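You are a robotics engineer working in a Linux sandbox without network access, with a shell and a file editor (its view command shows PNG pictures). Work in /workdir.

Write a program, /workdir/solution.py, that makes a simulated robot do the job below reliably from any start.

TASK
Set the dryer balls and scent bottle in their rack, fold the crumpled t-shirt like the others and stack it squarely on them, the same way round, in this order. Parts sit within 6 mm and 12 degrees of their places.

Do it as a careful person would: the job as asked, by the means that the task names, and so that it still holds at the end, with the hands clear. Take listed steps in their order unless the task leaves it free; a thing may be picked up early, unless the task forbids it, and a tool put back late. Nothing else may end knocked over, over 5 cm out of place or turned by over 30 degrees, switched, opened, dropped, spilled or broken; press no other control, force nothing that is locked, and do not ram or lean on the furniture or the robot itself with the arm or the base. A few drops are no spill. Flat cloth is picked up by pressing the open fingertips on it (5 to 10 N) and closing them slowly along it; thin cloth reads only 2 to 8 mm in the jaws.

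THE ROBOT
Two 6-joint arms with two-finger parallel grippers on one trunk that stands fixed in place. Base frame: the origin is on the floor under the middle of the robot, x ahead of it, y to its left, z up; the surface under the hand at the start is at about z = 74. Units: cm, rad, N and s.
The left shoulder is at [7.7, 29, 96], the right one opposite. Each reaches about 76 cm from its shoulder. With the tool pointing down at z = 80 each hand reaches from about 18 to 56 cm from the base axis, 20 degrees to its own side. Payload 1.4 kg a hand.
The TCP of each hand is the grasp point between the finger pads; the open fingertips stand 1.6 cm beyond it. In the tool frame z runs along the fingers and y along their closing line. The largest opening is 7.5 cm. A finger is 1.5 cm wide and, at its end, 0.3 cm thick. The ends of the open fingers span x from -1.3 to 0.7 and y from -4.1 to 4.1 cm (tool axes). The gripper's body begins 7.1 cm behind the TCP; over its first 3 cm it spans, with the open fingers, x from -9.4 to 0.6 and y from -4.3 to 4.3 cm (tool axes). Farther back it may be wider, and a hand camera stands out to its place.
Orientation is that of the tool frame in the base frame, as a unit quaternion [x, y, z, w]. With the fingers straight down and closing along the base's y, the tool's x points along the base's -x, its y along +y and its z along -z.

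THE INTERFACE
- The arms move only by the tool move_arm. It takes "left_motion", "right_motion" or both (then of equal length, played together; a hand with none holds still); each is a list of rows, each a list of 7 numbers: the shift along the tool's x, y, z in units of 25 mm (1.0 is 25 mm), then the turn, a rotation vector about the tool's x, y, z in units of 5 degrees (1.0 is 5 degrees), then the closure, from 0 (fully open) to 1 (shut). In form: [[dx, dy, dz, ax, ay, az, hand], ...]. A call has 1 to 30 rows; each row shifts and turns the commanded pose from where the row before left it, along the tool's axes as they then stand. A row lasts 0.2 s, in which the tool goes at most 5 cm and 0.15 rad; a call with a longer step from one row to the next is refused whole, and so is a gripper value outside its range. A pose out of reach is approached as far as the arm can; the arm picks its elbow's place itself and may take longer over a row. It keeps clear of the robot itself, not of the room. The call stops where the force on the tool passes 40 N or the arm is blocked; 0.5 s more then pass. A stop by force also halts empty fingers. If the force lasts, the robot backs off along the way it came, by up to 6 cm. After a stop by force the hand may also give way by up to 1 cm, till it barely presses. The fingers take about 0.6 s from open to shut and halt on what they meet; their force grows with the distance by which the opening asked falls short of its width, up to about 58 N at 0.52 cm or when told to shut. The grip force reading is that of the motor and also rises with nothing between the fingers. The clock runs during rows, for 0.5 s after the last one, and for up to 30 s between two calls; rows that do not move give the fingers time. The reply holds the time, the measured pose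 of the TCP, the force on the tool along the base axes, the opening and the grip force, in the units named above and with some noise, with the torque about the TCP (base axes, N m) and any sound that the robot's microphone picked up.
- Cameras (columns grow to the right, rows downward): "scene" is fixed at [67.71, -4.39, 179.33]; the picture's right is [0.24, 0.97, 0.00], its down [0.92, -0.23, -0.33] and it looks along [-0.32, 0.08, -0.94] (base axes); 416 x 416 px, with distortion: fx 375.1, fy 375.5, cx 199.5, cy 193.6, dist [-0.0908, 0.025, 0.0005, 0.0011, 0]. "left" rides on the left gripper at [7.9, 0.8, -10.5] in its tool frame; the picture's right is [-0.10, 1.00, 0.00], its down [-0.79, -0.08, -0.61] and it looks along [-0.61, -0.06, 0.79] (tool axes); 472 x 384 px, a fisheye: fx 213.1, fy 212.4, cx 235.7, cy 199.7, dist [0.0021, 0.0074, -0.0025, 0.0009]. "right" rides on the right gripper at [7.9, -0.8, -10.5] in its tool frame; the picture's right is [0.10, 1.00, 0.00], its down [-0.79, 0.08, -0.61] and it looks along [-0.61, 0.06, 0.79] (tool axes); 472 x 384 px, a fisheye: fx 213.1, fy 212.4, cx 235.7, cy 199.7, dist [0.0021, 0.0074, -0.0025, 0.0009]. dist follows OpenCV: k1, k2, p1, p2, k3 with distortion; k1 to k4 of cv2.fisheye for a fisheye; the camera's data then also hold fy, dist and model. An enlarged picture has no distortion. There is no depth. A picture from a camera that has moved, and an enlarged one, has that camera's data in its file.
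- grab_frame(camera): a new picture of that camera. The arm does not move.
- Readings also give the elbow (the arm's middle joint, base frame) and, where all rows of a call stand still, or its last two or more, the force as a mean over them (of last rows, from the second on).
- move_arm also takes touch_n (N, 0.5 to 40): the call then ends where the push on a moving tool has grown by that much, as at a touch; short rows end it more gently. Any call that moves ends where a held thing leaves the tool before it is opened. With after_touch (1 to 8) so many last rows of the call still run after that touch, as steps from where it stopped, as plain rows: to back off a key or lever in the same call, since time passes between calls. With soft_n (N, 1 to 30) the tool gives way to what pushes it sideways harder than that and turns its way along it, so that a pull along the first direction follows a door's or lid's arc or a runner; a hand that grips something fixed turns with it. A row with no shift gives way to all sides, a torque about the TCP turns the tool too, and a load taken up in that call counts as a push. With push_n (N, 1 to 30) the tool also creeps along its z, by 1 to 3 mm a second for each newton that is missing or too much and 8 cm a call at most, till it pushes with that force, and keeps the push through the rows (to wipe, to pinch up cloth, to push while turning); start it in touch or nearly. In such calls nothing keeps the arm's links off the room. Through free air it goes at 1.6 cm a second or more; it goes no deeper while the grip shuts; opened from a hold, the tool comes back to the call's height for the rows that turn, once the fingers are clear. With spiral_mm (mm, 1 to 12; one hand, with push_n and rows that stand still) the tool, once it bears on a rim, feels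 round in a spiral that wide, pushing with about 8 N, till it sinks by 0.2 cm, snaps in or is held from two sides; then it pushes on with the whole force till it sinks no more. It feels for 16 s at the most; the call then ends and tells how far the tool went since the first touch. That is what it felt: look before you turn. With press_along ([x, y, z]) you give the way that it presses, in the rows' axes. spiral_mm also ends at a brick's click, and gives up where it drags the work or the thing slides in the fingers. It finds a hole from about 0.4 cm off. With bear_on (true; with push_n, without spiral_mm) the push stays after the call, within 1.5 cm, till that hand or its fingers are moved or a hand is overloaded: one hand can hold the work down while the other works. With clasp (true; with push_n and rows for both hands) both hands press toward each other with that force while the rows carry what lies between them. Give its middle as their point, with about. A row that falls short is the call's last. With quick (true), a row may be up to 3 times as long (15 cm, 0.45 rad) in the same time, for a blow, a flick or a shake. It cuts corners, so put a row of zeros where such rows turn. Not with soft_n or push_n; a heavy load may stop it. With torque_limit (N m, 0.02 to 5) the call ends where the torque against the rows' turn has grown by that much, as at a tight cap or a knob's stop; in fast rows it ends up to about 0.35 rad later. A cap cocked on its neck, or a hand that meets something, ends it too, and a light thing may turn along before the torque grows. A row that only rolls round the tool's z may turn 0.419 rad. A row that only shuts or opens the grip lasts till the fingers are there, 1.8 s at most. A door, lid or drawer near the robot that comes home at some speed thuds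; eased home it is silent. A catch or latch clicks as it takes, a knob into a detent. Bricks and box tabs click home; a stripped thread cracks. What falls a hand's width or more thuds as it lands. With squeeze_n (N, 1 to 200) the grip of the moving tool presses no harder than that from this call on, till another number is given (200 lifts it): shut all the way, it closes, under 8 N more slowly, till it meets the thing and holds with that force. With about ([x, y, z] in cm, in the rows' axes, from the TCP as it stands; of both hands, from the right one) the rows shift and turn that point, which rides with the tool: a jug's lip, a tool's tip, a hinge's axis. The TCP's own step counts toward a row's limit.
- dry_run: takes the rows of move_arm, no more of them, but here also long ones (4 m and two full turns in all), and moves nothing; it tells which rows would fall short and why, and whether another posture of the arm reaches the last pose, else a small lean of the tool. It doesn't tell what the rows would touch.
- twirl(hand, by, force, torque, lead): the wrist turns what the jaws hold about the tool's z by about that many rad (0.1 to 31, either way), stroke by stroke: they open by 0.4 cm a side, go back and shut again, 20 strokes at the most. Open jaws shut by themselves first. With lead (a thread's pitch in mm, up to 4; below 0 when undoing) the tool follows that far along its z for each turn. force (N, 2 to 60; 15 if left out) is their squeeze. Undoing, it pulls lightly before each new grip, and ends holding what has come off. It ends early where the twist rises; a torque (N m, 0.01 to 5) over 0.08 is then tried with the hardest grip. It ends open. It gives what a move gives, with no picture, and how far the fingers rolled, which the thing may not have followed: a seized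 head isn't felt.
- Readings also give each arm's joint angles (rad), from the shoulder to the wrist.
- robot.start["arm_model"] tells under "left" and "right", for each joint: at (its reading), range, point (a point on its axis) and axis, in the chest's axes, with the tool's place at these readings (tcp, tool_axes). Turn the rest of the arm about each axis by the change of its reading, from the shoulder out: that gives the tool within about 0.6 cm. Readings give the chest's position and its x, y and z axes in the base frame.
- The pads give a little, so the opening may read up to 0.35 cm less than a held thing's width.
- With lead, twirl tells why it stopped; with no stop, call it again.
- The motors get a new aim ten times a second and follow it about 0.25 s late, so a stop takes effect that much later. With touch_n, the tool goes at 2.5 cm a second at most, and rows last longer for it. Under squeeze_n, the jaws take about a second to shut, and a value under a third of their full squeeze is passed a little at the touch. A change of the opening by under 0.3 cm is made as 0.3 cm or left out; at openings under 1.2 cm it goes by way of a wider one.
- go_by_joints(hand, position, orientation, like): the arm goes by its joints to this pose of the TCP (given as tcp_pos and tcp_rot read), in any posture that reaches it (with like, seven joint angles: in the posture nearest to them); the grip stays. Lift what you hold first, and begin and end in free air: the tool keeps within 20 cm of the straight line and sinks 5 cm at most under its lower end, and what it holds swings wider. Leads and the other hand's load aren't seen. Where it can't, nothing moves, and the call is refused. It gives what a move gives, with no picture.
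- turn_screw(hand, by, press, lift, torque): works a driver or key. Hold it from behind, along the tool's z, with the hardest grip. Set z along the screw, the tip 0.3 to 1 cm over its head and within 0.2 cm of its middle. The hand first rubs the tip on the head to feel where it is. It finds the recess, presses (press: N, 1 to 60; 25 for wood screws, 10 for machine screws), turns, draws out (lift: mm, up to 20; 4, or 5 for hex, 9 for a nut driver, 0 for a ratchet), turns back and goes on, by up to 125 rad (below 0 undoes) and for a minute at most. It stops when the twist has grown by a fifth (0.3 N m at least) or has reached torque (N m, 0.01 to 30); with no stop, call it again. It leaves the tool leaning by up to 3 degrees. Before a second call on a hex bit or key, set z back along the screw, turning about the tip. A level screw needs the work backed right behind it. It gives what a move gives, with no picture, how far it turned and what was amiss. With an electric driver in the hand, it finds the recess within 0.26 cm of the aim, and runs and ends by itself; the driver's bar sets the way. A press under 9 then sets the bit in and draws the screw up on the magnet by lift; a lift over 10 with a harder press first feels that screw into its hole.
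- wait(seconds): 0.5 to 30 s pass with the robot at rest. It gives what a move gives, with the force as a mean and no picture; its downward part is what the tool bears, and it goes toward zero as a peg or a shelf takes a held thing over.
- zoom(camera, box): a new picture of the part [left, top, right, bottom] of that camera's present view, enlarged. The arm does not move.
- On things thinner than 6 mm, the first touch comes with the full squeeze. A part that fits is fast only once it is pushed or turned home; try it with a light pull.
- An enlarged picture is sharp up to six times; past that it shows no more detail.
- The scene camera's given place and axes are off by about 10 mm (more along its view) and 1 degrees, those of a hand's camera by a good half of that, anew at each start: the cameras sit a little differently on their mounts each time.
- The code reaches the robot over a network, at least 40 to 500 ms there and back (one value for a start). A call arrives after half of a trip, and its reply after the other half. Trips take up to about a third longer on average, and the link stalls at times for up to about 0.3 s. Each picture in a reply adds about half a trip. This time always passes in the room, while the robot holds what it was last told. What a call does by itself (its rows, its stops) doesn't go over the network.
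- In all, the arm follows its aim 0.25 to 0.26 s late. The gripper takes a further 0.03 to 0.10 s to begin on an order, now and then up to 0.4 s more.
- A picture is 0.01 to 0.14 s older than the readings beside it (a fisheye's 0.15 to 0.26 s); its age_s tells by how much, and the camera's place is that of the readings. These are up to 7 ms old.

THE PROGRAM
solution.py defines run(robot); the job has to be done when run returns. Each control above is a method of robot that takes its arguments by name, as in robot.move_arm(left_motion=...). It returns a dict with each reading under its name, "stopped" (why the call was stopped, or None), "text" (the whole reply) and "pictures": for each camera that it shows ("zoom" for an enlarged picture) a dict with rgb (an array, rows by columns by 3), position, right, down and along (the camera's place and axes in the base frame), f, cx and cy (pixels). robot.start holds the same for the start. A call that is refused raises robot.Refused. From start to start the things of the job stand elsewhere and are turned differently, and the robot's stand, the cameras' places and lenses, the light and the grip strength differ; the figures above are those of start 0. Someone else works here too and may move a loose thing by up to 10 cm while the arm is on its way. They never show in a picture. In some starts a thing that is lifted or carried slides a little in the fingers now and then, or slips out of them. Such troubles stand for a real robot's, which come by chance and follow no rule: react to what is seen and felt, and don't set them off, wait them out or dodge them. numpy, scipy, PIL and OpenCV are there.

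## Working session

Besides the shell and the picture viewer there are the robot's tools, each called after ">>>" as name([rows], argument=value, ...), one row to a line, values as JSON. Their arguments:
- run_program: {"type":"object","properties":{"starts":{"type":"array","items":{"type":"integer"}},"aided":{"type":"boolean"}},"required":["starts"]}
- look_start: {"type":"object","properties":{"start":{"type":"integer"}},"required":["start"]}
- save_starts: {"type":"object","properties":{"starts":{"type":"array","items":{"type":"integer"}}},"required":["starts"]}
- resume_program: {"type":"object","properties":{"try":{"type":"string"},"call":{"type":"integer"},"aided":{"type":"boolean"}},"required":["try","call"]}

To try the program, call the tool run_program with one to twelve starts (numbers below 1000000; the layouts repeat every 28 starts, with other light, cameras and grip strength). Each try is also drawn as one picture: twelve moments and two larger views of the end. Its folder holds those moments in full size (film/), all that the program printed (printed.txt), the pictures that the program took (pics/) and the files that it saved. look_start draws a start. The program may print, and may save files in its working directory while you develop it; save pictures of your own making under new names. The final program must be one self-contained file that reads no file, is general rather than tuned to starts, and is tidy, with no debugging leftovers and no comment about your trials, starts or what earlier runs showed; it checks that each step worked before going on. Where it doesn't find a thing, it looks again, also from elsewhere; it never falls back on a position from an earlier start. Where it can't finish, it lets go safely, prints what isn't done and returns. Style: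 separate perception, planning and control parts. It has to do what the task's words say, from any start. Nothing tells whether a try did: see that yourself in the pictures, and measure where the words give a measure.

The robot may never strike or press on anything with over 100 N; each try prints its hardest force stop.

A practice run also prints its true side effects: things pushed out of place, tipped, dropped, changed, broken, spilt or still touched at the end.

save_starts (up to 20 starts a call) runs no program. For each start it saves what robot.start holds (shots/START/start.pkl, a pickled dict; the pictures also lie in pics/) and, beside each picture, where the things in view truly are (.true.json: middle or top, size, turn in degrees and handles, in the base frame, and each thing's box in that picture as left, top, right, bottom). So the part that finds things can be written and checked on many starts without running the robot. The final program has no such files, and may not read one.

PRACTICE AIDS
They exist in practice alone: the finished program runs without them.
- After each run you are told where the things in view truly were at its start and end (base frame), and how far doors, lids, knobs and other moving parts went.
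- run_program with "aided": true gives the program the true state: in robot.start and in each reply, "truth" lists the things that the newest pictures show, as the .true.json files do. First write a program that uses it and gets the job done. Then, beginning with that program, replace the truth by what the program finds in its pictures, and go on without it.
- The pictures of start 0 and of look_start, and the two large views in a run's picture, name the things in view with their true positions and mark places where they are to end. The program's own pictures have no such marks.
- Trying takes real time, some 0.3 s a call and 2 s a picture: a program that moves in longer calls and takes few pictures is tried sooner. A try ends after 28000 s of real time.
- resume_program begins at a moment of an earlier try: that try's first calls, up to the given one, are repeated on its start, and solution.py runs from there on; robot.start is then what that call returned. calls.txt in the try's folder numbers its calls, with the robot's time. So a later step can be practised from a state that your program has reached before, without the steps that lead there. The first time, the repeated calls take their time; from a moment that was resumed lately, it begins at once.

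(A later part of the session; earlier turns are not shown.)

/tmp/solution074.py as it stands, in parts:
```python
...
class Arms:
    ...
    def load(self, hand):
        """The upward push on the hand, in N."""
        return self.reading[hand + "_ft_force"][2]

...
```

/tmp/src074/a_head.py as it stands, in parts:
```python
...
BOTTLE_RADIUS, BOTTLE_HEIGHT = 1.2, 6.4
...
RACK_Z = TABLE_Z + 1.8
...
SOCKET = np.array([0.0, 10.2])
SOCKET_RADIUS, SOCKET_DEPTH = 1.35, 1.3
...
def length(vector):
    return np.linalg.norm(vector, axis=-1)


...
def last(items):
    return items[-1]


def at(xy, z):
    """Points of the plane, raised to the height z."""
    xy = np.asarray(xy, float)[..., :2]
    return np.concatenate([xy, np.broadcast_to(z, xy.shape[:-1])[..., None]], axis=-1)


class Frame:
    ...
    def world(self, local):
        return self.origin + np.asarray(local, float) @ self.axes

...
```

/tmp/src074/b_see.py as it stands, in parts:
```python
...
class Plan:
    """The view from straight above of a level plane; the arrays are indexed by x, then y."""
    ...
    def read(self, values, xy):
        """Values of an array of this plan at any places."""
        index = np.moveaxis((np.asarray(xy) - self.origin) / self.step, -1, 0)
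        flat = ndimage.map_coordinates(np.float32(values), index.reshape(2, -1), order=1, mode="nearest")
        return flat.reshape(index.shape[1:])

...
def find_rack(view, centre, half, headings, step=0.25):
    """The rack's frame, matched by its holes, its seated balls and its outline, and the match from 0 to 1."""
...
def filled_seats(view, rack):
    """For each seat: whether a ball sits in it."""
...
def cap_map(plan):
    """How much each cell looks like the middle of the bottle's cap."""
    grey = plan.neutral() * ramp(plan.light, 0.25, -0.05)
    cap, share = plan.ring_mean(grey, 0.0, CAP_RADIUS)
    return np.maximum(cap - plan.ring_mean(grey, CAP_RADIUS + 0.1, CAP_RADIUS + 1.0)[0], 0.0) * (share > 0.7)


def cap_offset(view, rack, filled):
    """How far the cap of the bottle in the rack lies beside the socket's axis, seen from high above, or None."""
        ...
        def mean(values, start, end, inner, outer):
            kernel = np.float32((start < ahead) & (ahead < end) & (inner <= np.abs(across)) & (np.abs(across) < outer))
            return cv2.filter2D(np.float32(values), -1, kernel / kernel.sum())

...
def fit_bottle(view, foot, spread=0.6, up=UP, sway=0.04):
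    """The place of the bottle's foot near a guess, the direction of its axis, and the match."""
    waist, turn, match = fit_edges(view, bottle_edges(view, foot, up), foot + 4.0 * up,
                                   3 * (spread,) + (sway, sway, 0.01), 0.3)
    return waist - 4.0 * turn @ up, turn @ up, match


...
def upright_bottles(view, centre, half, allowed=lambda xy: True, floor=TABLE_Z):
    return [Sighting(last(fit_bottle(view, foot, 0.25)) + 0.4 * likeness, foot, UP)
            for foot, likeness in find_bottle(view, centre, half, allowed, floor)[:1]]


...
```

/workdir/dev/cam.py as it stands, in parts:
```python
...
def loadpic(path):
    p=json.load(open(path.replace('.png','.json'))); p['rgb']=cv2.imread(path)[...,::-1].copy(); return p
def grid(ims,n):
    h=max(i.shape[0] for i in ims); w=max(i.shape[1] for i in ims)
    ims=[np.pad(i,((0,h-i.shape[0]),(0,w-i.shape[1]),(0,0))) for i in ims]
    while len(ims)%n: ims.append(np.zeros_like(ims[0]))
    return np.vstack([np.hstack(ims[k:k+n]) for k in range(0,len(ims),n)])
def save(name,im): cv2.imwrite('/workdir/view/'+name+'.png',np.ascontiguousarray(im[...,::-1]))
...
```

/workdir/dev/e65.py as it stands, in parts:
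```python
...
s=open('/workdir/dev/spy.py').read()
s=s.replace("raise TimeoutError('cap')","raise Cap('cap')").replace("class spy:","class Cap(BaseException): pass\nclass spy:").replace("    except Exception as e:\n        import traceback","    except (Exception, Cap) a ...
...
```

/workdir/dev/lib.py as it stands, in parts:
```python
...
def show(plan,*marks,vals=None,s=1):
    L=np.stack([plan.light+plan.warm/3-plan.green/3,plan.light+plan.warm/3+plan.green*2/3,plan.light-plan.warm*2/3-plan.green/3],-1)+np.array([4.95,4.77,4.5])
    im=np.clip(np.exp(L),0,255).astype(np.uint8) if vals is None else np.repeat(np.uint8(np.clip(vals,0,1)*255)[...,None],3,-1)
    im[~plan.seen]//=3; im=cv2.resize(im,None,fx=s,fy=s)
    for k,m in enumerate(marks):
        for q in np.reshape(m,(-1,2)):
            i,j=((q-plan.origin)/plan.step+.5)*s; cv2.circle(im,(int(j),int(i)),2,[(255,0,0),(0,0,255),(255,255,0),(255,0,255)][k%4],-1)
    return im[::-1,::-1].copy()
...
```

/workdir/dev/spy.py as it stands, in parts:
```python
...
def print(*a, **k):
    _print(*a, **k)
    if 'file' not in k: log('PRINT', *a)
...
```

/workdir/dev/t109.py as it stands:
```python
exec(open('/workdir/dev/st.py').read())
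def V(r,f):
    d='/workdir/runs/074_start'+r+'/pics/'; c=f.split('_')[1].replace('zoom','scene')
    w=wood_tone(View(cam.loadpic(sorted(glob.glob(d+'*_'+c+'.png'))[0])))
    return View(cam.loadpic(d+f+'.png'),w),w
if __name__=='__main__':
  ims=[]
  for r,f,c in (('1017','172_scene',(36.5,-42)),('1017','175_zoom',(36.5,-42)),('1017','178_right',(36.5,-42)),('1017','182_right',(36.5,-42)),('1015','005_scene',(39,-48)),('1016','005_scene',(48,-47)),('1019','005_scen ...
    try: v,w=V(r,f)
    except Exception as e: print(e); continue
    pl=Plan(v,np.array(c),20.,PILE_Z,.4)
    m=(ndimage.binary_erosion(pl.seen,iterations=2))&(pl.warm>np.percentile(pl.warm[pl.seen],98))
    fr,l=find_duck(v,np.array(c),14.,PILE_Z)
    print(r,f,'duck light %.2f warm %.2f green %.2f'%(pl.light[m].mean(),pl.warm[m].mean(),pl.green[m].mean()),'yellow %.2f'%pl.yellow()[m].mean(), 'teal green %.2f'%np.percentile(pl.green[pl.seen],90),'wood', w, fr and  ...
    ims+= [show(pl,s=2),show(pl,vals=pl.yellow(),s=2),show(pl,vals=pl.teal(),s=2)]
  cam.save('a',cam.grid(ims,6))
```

View /workdir/view/b1.png

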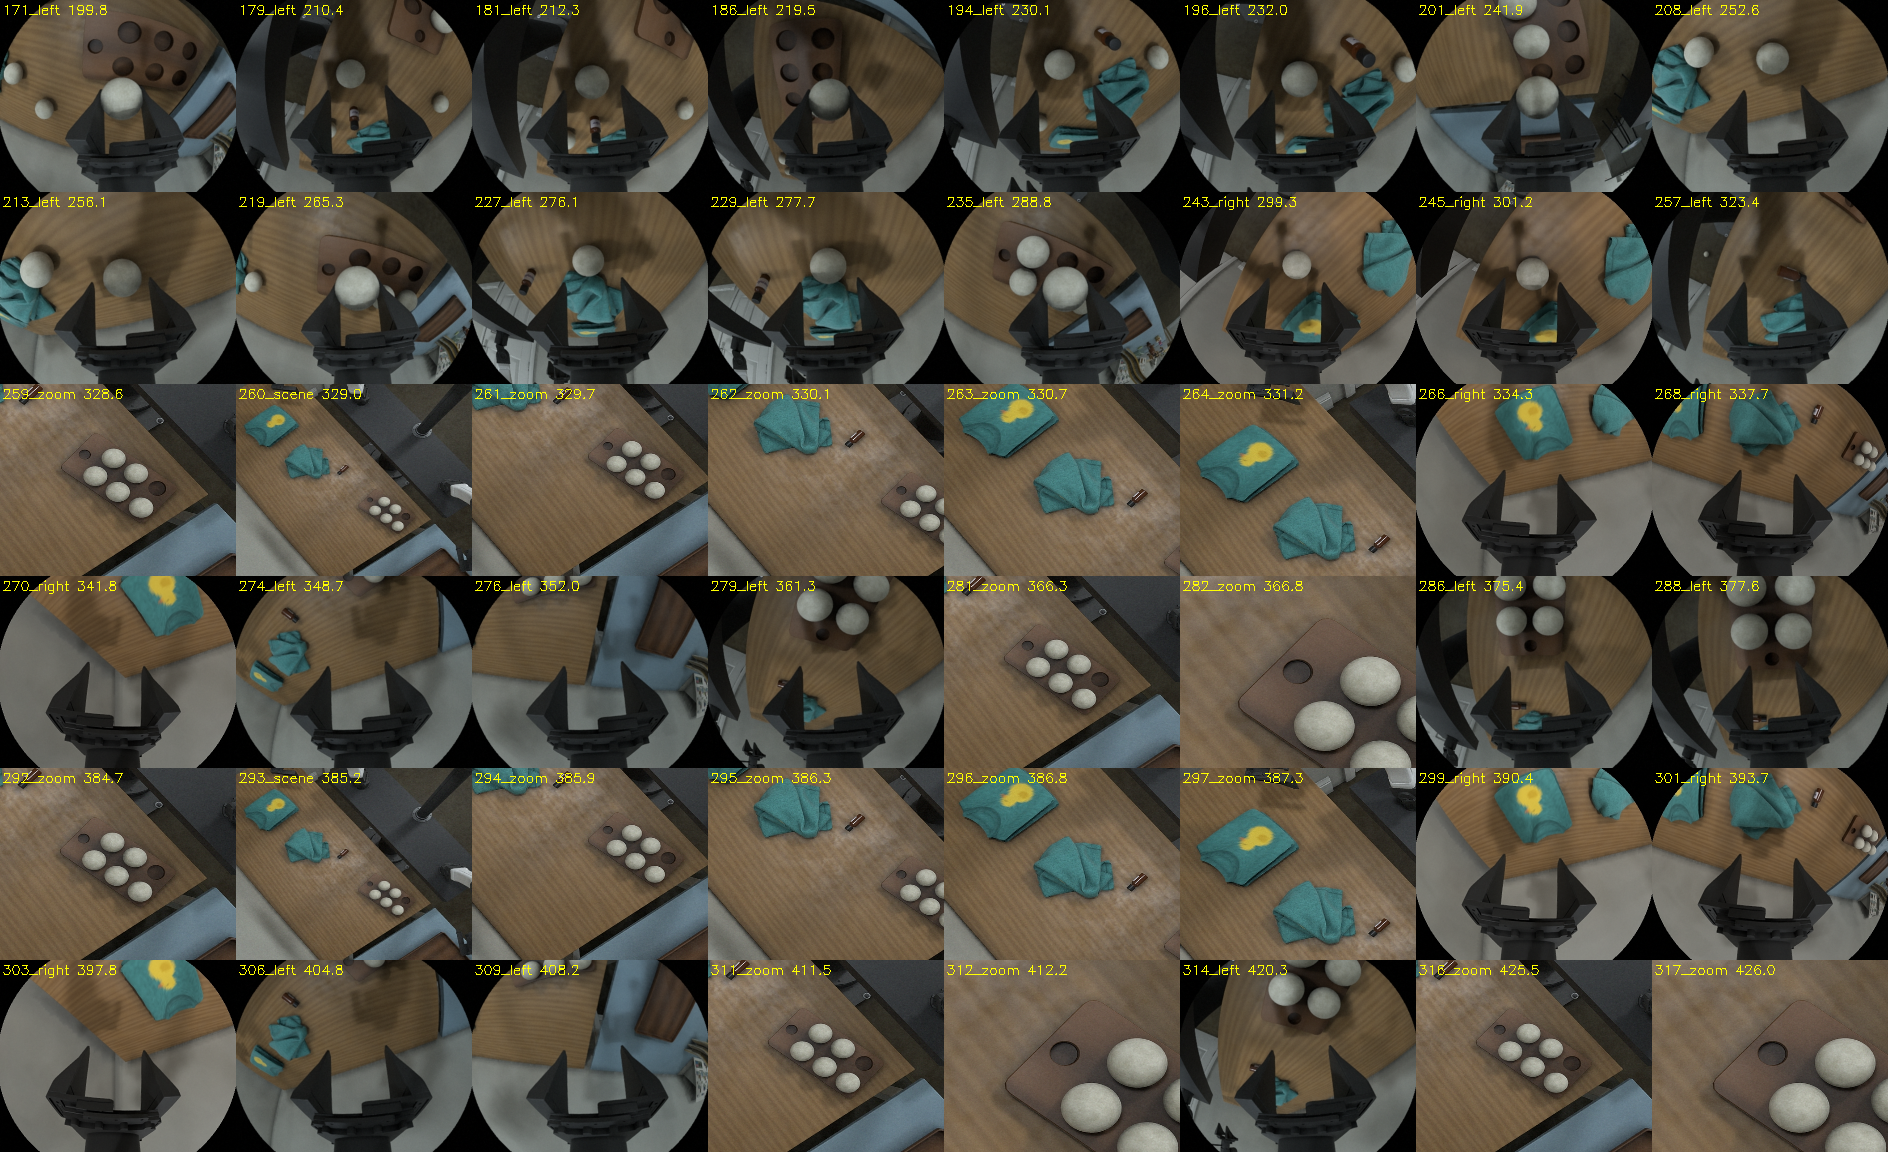

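View /workdir/view/a.png

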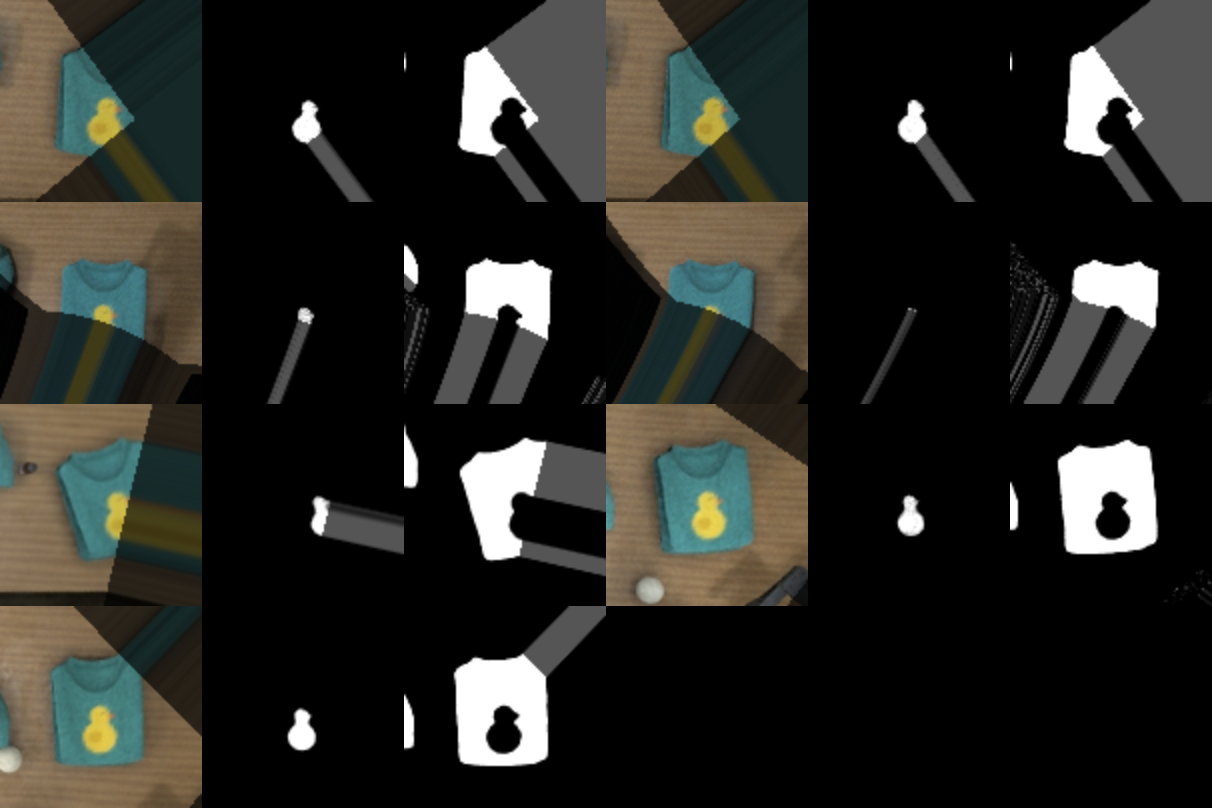

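```bash
cd /workdir; export OMP_NUM_THREADS=1 OPENBLAS_NUM_THREADS=1; grep -n "def cap_offset" -A32 src/b_see.py | cut -d- -f2-; grep -n "def upright_bottles" -B62 -A45 src/b_see.py | cut -d- -f2-; grep -n "def lookout" -A16 src/*.py| cut -d- -f3-; python - <<'EOF'
import sys,glob,os; sys.path.insert(0,'/workdir/dev')
import cam,cv2,numpy as np
ims=[cam.loadpic('/workdir/runs/074_start1017/pics/%s.png'%f)['rgb'] for f in ('000_right','178_right','180_right','182_right')]
cam.save('c',cam.grid(ims,4))
EOF
```

```text
403:def cap_offset(view, rack, filled):
    """How far the cap of the bottle in the rack lies beside the socket's axis, seen from high above, or None."""
    hole = fit_edges(view, rack_edges(view, rack, filled), at(rack.world(SOCKET), RACK_Z),
                     (0.8, 0.8, 0.3, 0.003, 0.003, 0.03), 0.3)[0]
    plan = Plan(view, hole, 4.0, hole[2] - SOCKET_DEPTH + (CAP_FOOT + BOTTLE_HEIGHT) / 2, 0.1)
    caps = plan.peaks(cap_map(plan) * (length(plan.xy - hole[:2]) < 3.0), 0.25, 3.0)
    if not caps:
        return None
    offset, slope = caps[0] - hole[:2], (hole - view.position)[:2] / (view.position - hole)[2]
    return offset - slope * np.clip(offset @ slope / (slope @ slope), -0.8, 0.8)  # its height is known only roughly


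def glassy(plan):
    """How much each cell looks like a part of the bottle rather than like the wood round it."""
    around = cv2.medianBlur(np.uint8(np.clip(plan.light * 60 + 150, 0, 255)), int(4.5 / plan.step) * 2 + 1)
    return np.maximum.reduce([ramp((around - 150.0) / 60 - plan.light, 0.08, 0.3), plan.neutral(),
                              ramp(plan.green, -0.05, -0.14)]) * (1 - plan.teal())


def bottle_map(view, centre, half, floor, step):
    """A plan, and how much each of its cells looks like the place of an upright bottle standing at floor."""
    top = Plan(view, centre, half, floor + BOTTLE_HEIGHT, step)
    body = 0.0
    for height in (0.6, 4.0):
        plan = Plan(view, centre, half, floor + height, step)
        odd = glassy(plan)
        body += plan.ring_mean(odd, 0.0, BOTTLE_RADIUS)[0]
        body -= plan.ring_mean(odd, BOTTLE_RADIUS + 0.1, BOTTLE_RADIUS + 1.0)[0]
    return top, np.sqrt(cap_map(top) * np.maximum(body / 2, 0))


def find_fallen_bottle(view, centre, half, floor=TABLE_Z):
    """The likely places of a lying bottle, the best first, each as its foot, its axis and the match from 0 to 1."""


def glassy(plan):
    """How much each cell looks like a part of the bottle rather than like the wood round it."""
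    around = cv2.medianBlur(np.uint8(np.clip(plan.light * 60 + 150, 0, 255)), int(4.5 / plan.step) * 2 + 1)
    return np.maximum.reduce([ramp((around - 150.0) / 60 - plan.light, 0.08, 0.3), plan.neutral(),
                              ramp(plan.green, -0.05, -0.14)]) * (1 - plan.teal())


def bottle_map(view, centre, half, floor, step):
    """A plan, and how much each of its cells looks like the place of an upright bottle standing at floor."""
    top = Plan(view, centre, half, floor + BOTTLE_HEIGHT, step)
    body = 0.0
    for height in (0.6, 4.0):
        plan = Plan(view, centre, half, floor + height, step)
        odd = glassy(plan)
        body += plan.ring_mean(odd, 0.0, BOTTLE_RADIUS)[0]
        body -= plan.ring_mean(odd, BOTTLE_RADIUS + 0.1, BOTTLE_RADIUS + 1.0)[0]
    return top, np.sqrt(cap_map(top) * np.maximum(body / 2, 0))


def find_fallen_bottle(view, centre, half, floor=TABLE_Z):
    """The likely places of a lying bottle, the best first, each as its foot, its axis and the match from 0 to 1."""
    plan = Plan(view, centre, half, floor + BOTTLE_RADIUS, 0.25)
    odd, grey = glassy(plan) * plan.seen, plan.neutral() * ramp(plan.light, 0.25, -0.05)
    cells, maps = plan.step * np.moveaxis(np.mgrid[-16:17, -16:17], 0, -1), []
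    for heading in range(0, 360, 10):
        ahead, across = np.moveaxis(Frame(-BOTTLE_HEIGHT / 2 * unit(heading), heading).local(cells), -1, 0)

        def mean(values, start, end, inner, outer):
            kernel = np.float32((start < ahead) & (ahead < end) & (inner <= np.abs(across)) & (np.abs(across) < outer))
            return cv2.filter2D(np.float32(values), -1, kernel / kernel.sum())

        body = mean(odd, 0.2, 4.2, 0.0, 1.0) - mean(odd, 0.2, 6.2, 1.5, 2.3)
        cap = (mean(grey, 4.9, 6.2, 0.0, 0.7)
               - np.maximum(mean(grey, 4.9, 7.0, 1.2, 1.9), mean(plan.neutral(), 0.0, 0.7, 0.0, 1.0)))
        maps.append(np.sqrt(np.maximum(body, 0) * np.maximum(cap, 0)))
    found = []
    for middle in plan.peaks(np.max(maps, axis=0), 0.25, 3.0)[:5]:
        matches = [plan.read(values, middle) for values in maps]
        axis = at(unit(10 * np.argmax(matches)), 0.0)
        found.append((at(middle, floor + BOTTLE_RADIUS) - BOTTLE_HEIGHT / 2 * axis, axis, float(max(matches))))
    return found


def find_bottle(view, centre, half, allowed=lambda xy: True, floor=TABLE_Z):
    """The likely places of the upright bottle's foot, the best first, each with its match from 0 to 1."""
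    plan, likeness = bottle_map(view, centre, half, floor, 0.15 if np.max(half) < 15 else 0.25)
    places = plan.peaks(likeness * allowed(plan.xy), 0.15, 3.0)[:6]
    return [(at(place, floor), float(plan.read(likeness, place))) for place in places]


def fit_bottle(view, foot, spread=0.6, up=UP, sway=0.04):
    """The place of the bottle's foot near a guess, the direction of its axis, and the match."""
    waist, turn, match = fit_edges(view, bottle_edges(view, foot, up), foot + 4.0 * up,
                                   3 * (spread,) + (sway, sway, 0.01), 0.3)
    return waist - 4.0 * turn @ up, turn @ up, match


Sighting = namedtuple("Sighting", "score foot up")


475:def upright_bottles(view, centre, half, allowed=lambda xy: True, floor=TABLE_Z):
    return [Sighting(last(fit_bottle(view, foot, 0.25)) + 0.4 * likeness, foot, UP)
            for foot, likeness in find_bottle(view, centre, half, allowed, floor)[:1]]


def fallen_bottles(view, centre, half, floor):
    return [Sighting(last(fit_bottle(view, foot, 0.5, axis, 0.15)) + 0.4 * likeness - 0.03, foot, axis)
            for foot, axis, likeness in find_fallen_bottle(view, centre, half, floor)[:2]]


def fit_ball(view, centre):
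    """The place of a ball's middle near a guess, and the match."""
    place, _, match = fit_edges(view, ball_edge(view, centre), centre, (0.9, 0.9, 0.9, 0.001, 0.001, 0.001))
    return place, match


def fit_rack(view, rack, filled, spot):
    """Where the view shows a spot on the rack's top, the turn that levels the view, and the match."""
    return fit_edges(view, rack_edges(view, rack, filled),
                     at(rack.world(spot), RACK_Z), (1.2, 1.2, 0.9, 0.06, 0.06, 0.06))


src/d_plan.py:151:def lookout(hand, point, distance=15.0):
    """A pose from which the hand's camera has a free view round a point."""
    for extra in range(0, 30, 3):
        pose = solve(hand, np.array(point), (3.0, 0.0, distance + extra), 0.1)
        if pose is not None and pose.pos[2] > SAFE_Z - 1:
            return pose
    out = unit(bearing(hand, point))
    return Pose(at(arm_base(hand) + 50 * out, 98.0), attitude(bearing(hand, point), 36 * out))


def overlook(hand, point):
    """A pose that holds the hand's camera high and as straight above a point as the arm allows."""
    out, yaw = unit(bearing(hand, point)), bearing(hand, point) - 100.0 * SIDE[hand]
    for back, lean in itertools.product(range(0, 30, 2), range(0, 41, 8)):
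        rot = attitude(yaw, lean * out - 9.0 * unit(yaw))
        pose = Pose(point + at(-back * out, 32.0) - rot @ HAND_CAMERA, rot)
        if reachable(hand, pose, 0.1):
```

```bash
cd /workdir; export OMP_NUM_THREADS=1 OPENBLAS_NUM_THREADS=1; grep -n "def cap_map" -A10 src/b_see.py | cut -d- -f2-; grep -n "def bottle_edges" -A22 src/b_see.py | cut -d- -f2-; grep -n "SOCKET\|BOTTLE_R\|CAP_" src/a_head.py; cat > dev/t110.py <<'EOF'
__name__='x'
exec(open('/workdir/dev/t109.py').read())
import os
R={'1012':(31.3,40.1,32),'1013':(40.5,1.2,97),'1014':(36.2,18.9,175),'1015':(58.2,23.9,109),'1016':(33.7,25.8,-167),'1017':(48.5,32.4,97),'1018':(53.1,27.3,-131),'1019':(61,17.3,-113),'1020':(55.3,26,-39),'1021':(42.5,21.9,-177)}
ims=[]
def rate(r,big,small,tag):
    v,_=V(r,big); c,_=V(r,small); x,y,h=R[r]
    rack=max((find_rack(v,np.array([x,y]),8.,h+90+np.arange(-12,13,2)),find_rack(v,np.array([x,y]),8.,h-90+np.arange(-12,13,2))),key=last)[0]
    filled=filled_seats(v,rack); s=at(rack.world(SOCKET),RACK_Z-SOCKET_DEPTH)
    outline=last(fit_bottle(c,s,.25))+.1; up=[round(float(u[0]),2) for u in upright_bottles(c,s,2.5,floor=s[2])]
    pl=Plan(c,s,4.,RACK_Z,.1); d=length(pl.xy-s[:2])
    top=Plan(c,s,4.,s[2]+BOTTLE_HEIGHT,.1); 
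    ring=np.median(pl.light[(d>1.9)&(d<2.5)]); rw=np.median(pl.warm[(d>1.9)&(d<2.5)])
    dt=length(top.xy-s[:2])<.7
    print(r,small,tag,'outline %.2f'%outline,up,'off',cap_offset(v,rack,filled),'capmap %.2f'%cap_map(top)[dt].mean(),'cap l %.2f w %.2f'%(np.median(top.light[dt])-ring,np.median(top.warm[dt])-rw), 'w0 %.2f'%np.median(top.warm[dt]),'rw %.2f'%rw,'minw %.2f'%(np.percentile(pl.warm[d<3.],5)-rw))
    im=show(pl,s=2); cv2.putText(im,r+' '+small[:3]+tag,(2,14),0,.45,(255,255,0),1); ims.append(im)
for r in R:
    fs=sorted((os.path.basename(f)[:-4] for f in glob.glob('/workdir/runs/074_start'+r+'/pics/*_zoom.png')),key=lambda f:int(f.split('_')[0]))
    rate(r,fs[-2],fs[-1],'end')
    if r=='1016':
        for a,b in ((146,147),(152,153),(281,282)): rate(r,'%d_zoom'%a,'%d_zoom'%b,'empty')
    elif r in('1018','1012','1015','1019','1020'): rate(r,fs[0],fs[0],'empty')
    if r=='1018':
        n=[int(f.split('_')[0]) for f in fs]; prs=[(a,b) for a,b in zip(fs,fs[1:]) if int(b[:3])==int(a[:3])+1 and 100<int(a[:3])<330 and json.load(open('/workdir/runs/074_start1018/pics/'+b+'.json'))['f']>1.8*json.load(open('/workdir/runs/074_start1018/pics/'+a+'.json'))['f']]
        for a,b in prs[:3]: rate(r,a,b,'?')
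cam.save('a',cam.grid(ims,8))
EOF
timeout 50 python -u dev/t110.py 2>&1 | tail -30
```

```text
396:def cap_map(plan):
    """How much each cell looks like the middle of the bottle's cap."""
    grey = plan.neutral() * ramp(plan.light, 0.25, -0.05)
    cap, share = plan.ring_mean(grey, 0.0, CAP_RADIUS)
    return np.maximum(cap - plan.ring_mean(grey, CAP_RADIUS + 0.1, CAP_RADIUS + 1.0)[0], 0.0) * (share > 0.7)


def cap_offset(view, rack, filled):
    """How far the cap of the bottle in the rack lies beside the socket's axis, seen from high above, or None."""
    hole = fit_edges(view, rack_edges(view, rack, filled), at(rack.world(SOCKET), RACK_Z),
                     (0.8, 0.8, 0.3, 0.003, 0.003, 0.03), 0.3)[0]
328:def bottle_edges(view, foot, up=UP):
    """The outline of a bottle whose axis runs along up."""
    side = np.cross(up, foot - view.position)
    axes = np.array([np.cross(side, up), side]) / length(side)
    edges = [circle_edge(foot + BOTTLE_HEIGHT * up, CAP_RADIUS, range(-90, 91, 15), GREYER, axes),
             circle_edge(foot + CAP_FOOT * up, CAP_RADIUS, range(130, 231, 25), UNLIKE, axes),
             circle_edge(foot, BOTTLE_RADIUS, range(120, 241, 15), UNLIKE, axes)]
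    for side in (axes[1], -axes[1]):
        edges.append(edge(foot + CAP_RADIUS * side + np.outer((5.0, 5.5, 6.0), up), up, side, GREYER))
        edges.append(edge(foot + BOTTLE_RADIUS * side + np.outer(np.linspace(0.3, 3.5, 7), up), up, side, UNLIKE))
    return np.concatenate(edges)


def fit_edges(view, edges, pivot, spread, widest=0.6):
    """Fits a model's edges to the picture, by a shift and a turn (rad) about the pivot of the given spread.

    Gives where the pivot truly is, the turn as a matrix, and the match from 0 to 1."""
    points, tangents, outward, cues = np.moveaxis(edges, 1, 0)
    normals = np.cross(tangents, points - view.position)
    normals *= (np.sign((normals * outward).sum(axis=1)) / length(normals))[:, None]
    random = np.random.default_rng(0)
    best, scatter = np.zeros(6), np.diag(np.square(spread))
    for count, gap in zip((2500, 2000) + 6 * (700,), np.geomspace(widest, 0.14, 8)):
27:BOTTLE_RADIUS, BOTTLE_HEIGHT = 1.2, 6.4
28:CAP_RADIUS, CAP_FOOT = 0.9, 4.7
34:SOCKET = np.array([0.0, 10.2])
35:SOCKET_RADIUS, SOCKET_DEPTH = 1.35, 1.3
1012 410_zoom end outline 0.10 [] off None capmap 0.00 cap l 0.07 w 0.03 w0 -0.08 rw -0.10 minw -0.04
1012 007_zoom empty outline 0.16 [] off None capmap 0.00 cap l -0.00 w 0.01 w0 -0.01 rw -0.02 minw -0.04
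1013 887_zoom end outline 0.10 [] off None capmap 0.00 cap l -0.07 w 0.05 w0 -0.11 rw -0.16 minw -0.14
1014 393_zoom end outline 0.10 [] off None capmap 0.00 cap l -0.02 w -0.05 w0 -0.24 rw -0.18 minw -0.08
1015 372_zoom end outline 0.10 [] off None capmap 0.00 cap l -0.15 w 0.03 w0 0.02 rw -0.00 minw -0.06
1015 007_zoom empty outline 0.16 [] off None capmap 0.00 cap l -0.02 w 0.00 w0 0.01 rw 0.00 minw -0.04
1016 965_zoom end outline 0.10 [] off None capmap 0.00 cap l -0.04 w 0.04 w0 -0.14 rw -0.18 minw -0.05
1016 147_zoom empty outline 0.10 [] off [ 1.45 -2.45] capmap 0.00 cap l -0.03 w -0.01 w0 -0.09 rw -0.08 minw -0.05
1016 153_zoom empty outline 0.10 [] off [ 1.45 -2.45] capmap 0.00 cap l -0.02 w -0.01 w0 -0.10 rw -0.09 minw -0.04
1016 282_zoom empty outline 0.10 [] off [ 1.64 -2.35] capmap 0.00 cap l 0.00 w -0.00 w0 -0.09 rw -0.09 minw -0.04
1017 192_zoom end outline 0.10 [] off None capmap 0.00 cap l 0.00 w 0.00 w0 -0.08 rw -0.08 minw -0.11
1018 616_zoom end outline 0.10 [] off None capmap 0.00 cap l -0.13 w 0.00 w0 0.02 rw 0.02 minw -0.08
1018 007_zoom empty outline 0.16 [] off None capmap 0.00 cap l 0.03 w -0.03 w0 0.06 rw 0.09 minw -0.04
1018 147_zoom ? outline 0.10 [] off None capmap 0.00 cap l 0.00 w 0.04 w0 0.08 rw 0.04 minw -0.08
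1018 153_zoom ? outline 0.10 [] off None capmap 0.00 cap l -0.05 w 0.02 w0 0.09 rw 0.07 minw -0.04
1018 157_zoom ? outline 0.10 [] off None capmap 0.00 cap l 0.00 w 0.06 w0 0.10 rw 0.05 minw -0.08
1019 444_zoom end outline 0.10 [] off None capmap 0.00 cap l 0.00 w 0.00 w0 -0.33 rw -0.33 minw -0.02
1019 007_zoom empty outline 0.44 [] off None capmap 0.00 cap l -0.29 w -0.02 w0 0.01 rw 0.03 minw -0.05
1020 857_zoom end outline 0.10 [] off None capmap 0.00 cap l -0.83 w 0.25 w0 -0.11 rw -0.36 minw -0.03
1020 007_zoom empty outline 0.23 [0.25] off None capmap 0.00 cap l 0.03 w -0.00 w0 -0.05 rw -0.05 minw -0.32
1021 1615_zoom end outline 0.10 [] off None capmap 0.00 cap l -0.00 w 0.01 w0 0.06 rw 0.05 minw -0.04
```

View /workdir/runs/074_start1018/film.png

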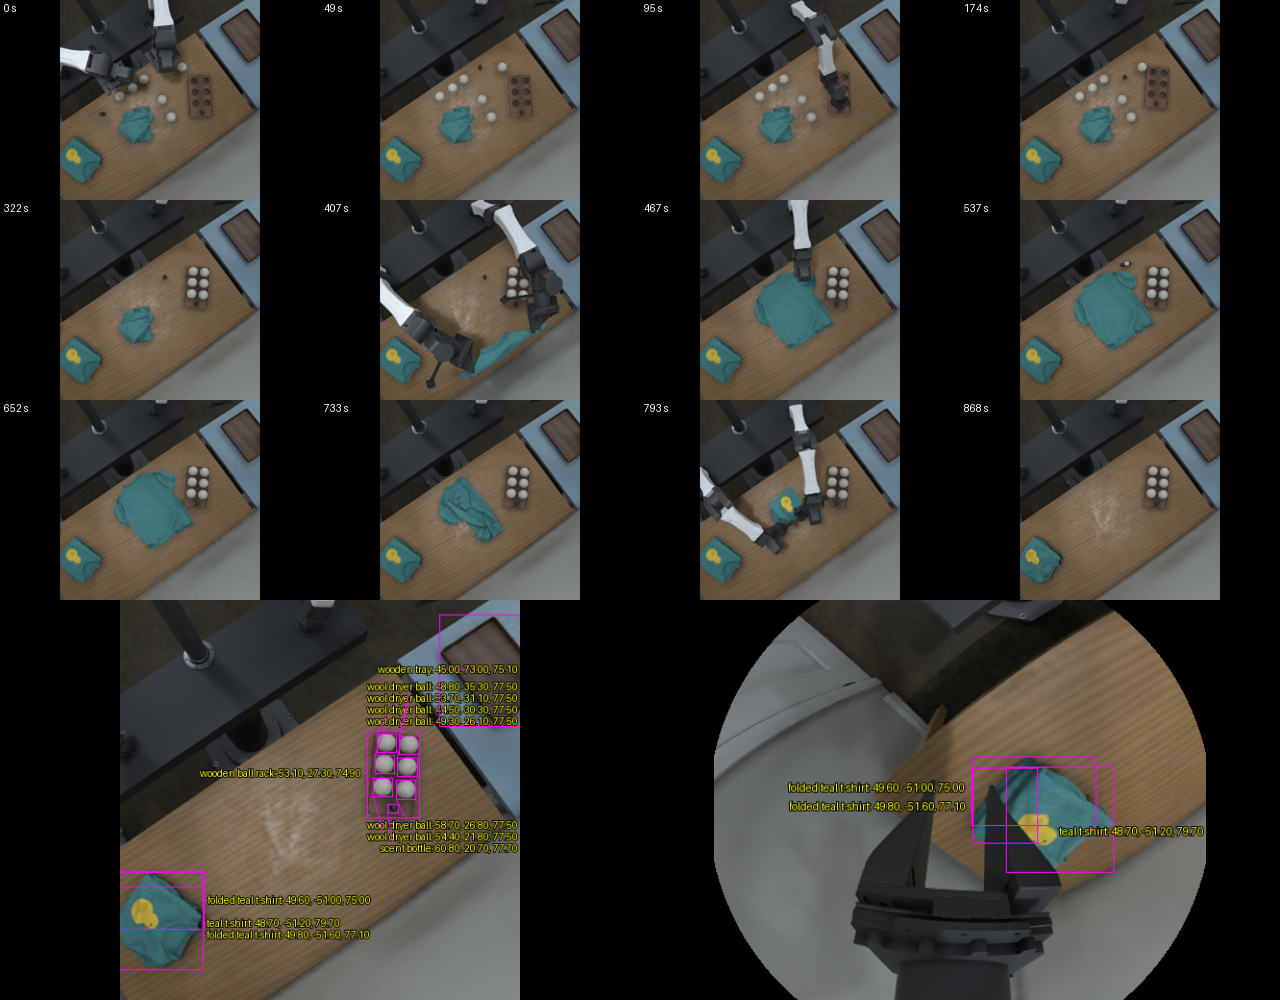

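```bash
cd /workdir; export OMP_NUM_THREADS=1 OPENBLAS_NUM_THREADS=1; sed -i 's/rack=max((find_rack.*/rack=find_rack(v,np.array([x,y]),8.,h+np.arange(-12,13,2))[0]/' dev/t110.py; timeout 50 python -u dev/t110.py 2>&1 | tail -30; python - <<'EOF'
import sys,glob,os; sys.path.insert(0,'/workdir/dev')
import cam,cv2,numpy as np
ims=[]
for r,ns in (('1016',(58,74,77,80,93,99,113,131)),):
  for n in ns:
    im=cam.loadpic('/workdir/runs/074_start%s/pics/%03d_left.png'%(r,n))['rgb'][70:230,160:320]; im=cv2.resize((255*(im/255.)**.55).astype(np.uint8),None,fx=2,fy=2,interpolation=cv2.INTER_CUBIC); cv2.putText(im,r+' %d'%n,(2,14),0,.5,(255,255,0),1); ims.append(im)
fs=[f for f in sorted(glob.glob('/workdir/runs/074_start1018/pics/*_left.png')) if 45<int(os.path.basename(f).split('_')[0])<140]
for f in fs[-12:]:
    im=cam.loadpic(f)['rgb'][70:230,160:320]; im=cv2.resize((255*(im/255.)**.55).astype(np.uint8),None,fx=2,fy=2,interpolation=cv2.INTER_CUBIC); cv2.putText(im,'1018 '+os.path.basename(f)[:3],(2,14),0,.5,(255,255,0),1); ims.append(im)
cam.save('c',cam.grid(ims,4))
EOF
```

```text
1012 410_zoom end outline 0.86 [0.99] off [0.03 0.07] capmap 0.49 cap l -0.31 w -0.51 w0 -0.52 rw -0.02 minw -0.51
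1012 007_zoom empty outline 0.70 [0.79] off [ 1.1  -0.41] capmap 0.01 cap l -0.09 w -0.01 w0 0.00 rw 0.02 minw -0.24
1013 887_zoom end outline 0.78 [0.95] off [ 0.06 -0.  ] capmap 0.45 cap l -0.25 w -0.44 w0 -0.52 rw -0.08 minw -0.44
1014 393_zoom end outline 0.70 [0.85] off [-0.   -0.28] capmap 0.29 cap l -0.09 w -0.41 w0 -0.50 rw -0.09 minw -0.42
1015 372_zoom end outline 0.80 [0.88] off [0.23 0.26] capmap 0.32 cap l -0.14 w -0.39 w0 -0.54 rw -0.15 minw -0.39
1015 007_zoom empty outline 0.64 [0.84] off [-0.33 -0.06] capmap 0.53 cap l -0.41 w -0.25 w0 -0.32 rw -0.07 minw -0.25
1016 965_zoom end outline 0.10 [] off None capmap 0.00 cap l 0.00 w 0.00 w0 -0.15 rw -0.15 minw 0.00
1016 147_zoom empty outline 0.73 [0.81] off [0.34 0.22] capmap 0.35 cap l -0.32 w -0.22 w0 -0.37 rw -0.15 minw -0.23
1016 153_zoom empty outline 0.70 [0.8] off [0.44 0.22] capmap 0.35 cap l -0.32 w -0.22 w0 -0.37 rw -0.15 minw -0.24
1016 282_zoom empty outline 0.68 [0.69] off [ 0.54 -0.08] capmap 0.23 cap l -0.30 w -0.22 w0 -0.38 rw -0.16 minw -0.22
1017 192_zoom end outline 0.96 [1.03] off [0.4  0.16] capmap 0.52 cap l -0.14 w -0.38 w0 -0.49 rw -0.11 minw -0.37
1018 616_zoom end outline 0.79 [0.97] off [0.16 0.12] capmap 0.38 cap l -0.10 w -0.40 w0 -0.48 rw -0.08 minw -0.40
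1018 007_zoom empty outline 0.66 [0.75] off [-0.62 -0.92] capmap 0.01 cap l -0.28 w 0.02 w0 0.04 rw 0.02 minw -0.21
1018 147_zoom ? outline 0.69 [0.77] off [-0.36 -0.82] capmap 0.07 cap l -0.37 w -0.01 w0 -0.01 rw 0.00 minw -0.23
1018 153_zoom ? outline 0.66 [0.78] off [-0.26 -0.92] capmap 0.07 cap l -0.37 w -0.00 w0 0.00 rw 0.00 minw -0.23
1018 157_zoom ? outline 0.68 [0.75] off [-0.26 -0.92] capmap 0.07 cap l -0.37 w -0.01 w0 -0.01 rw 0.00 minw -0.22
1019 444_zoom end outline 0.76 [0.85] off [0.09 0.07] capmap 0.36 cap l -0.01 w -0.42 w0 -0.48 rw -0.06 minw -0.44
1019 007_zoom empty outline 0.74 [0.85] off [-0.09 -1.26] capmap 0.00 cap l 0.02 w 0.02 w0 0.04 rw 0.03 minw -0.22
1020 857_zoom end outline 0.78 [0.92] off [0.12 0.04] capmap 0.57 cap l -0.14 w -0.43 w0 -0.50 rw -0.07 minw -0.43
1020 007_zoom empty outline 0.70 [0.78] off [ 0.34 -1.12] capmap 0.00 cap l -0.03 w -0.00 w0 -0.01 rw -0.00 minw -0.20
1021 1615_zoom end outline 0.79 [0.95] off [0.03 0.32] capmap 0.30 cap l -0.16 w -0.42 w0 -0.49 rw -0.07 minw -0.42
```

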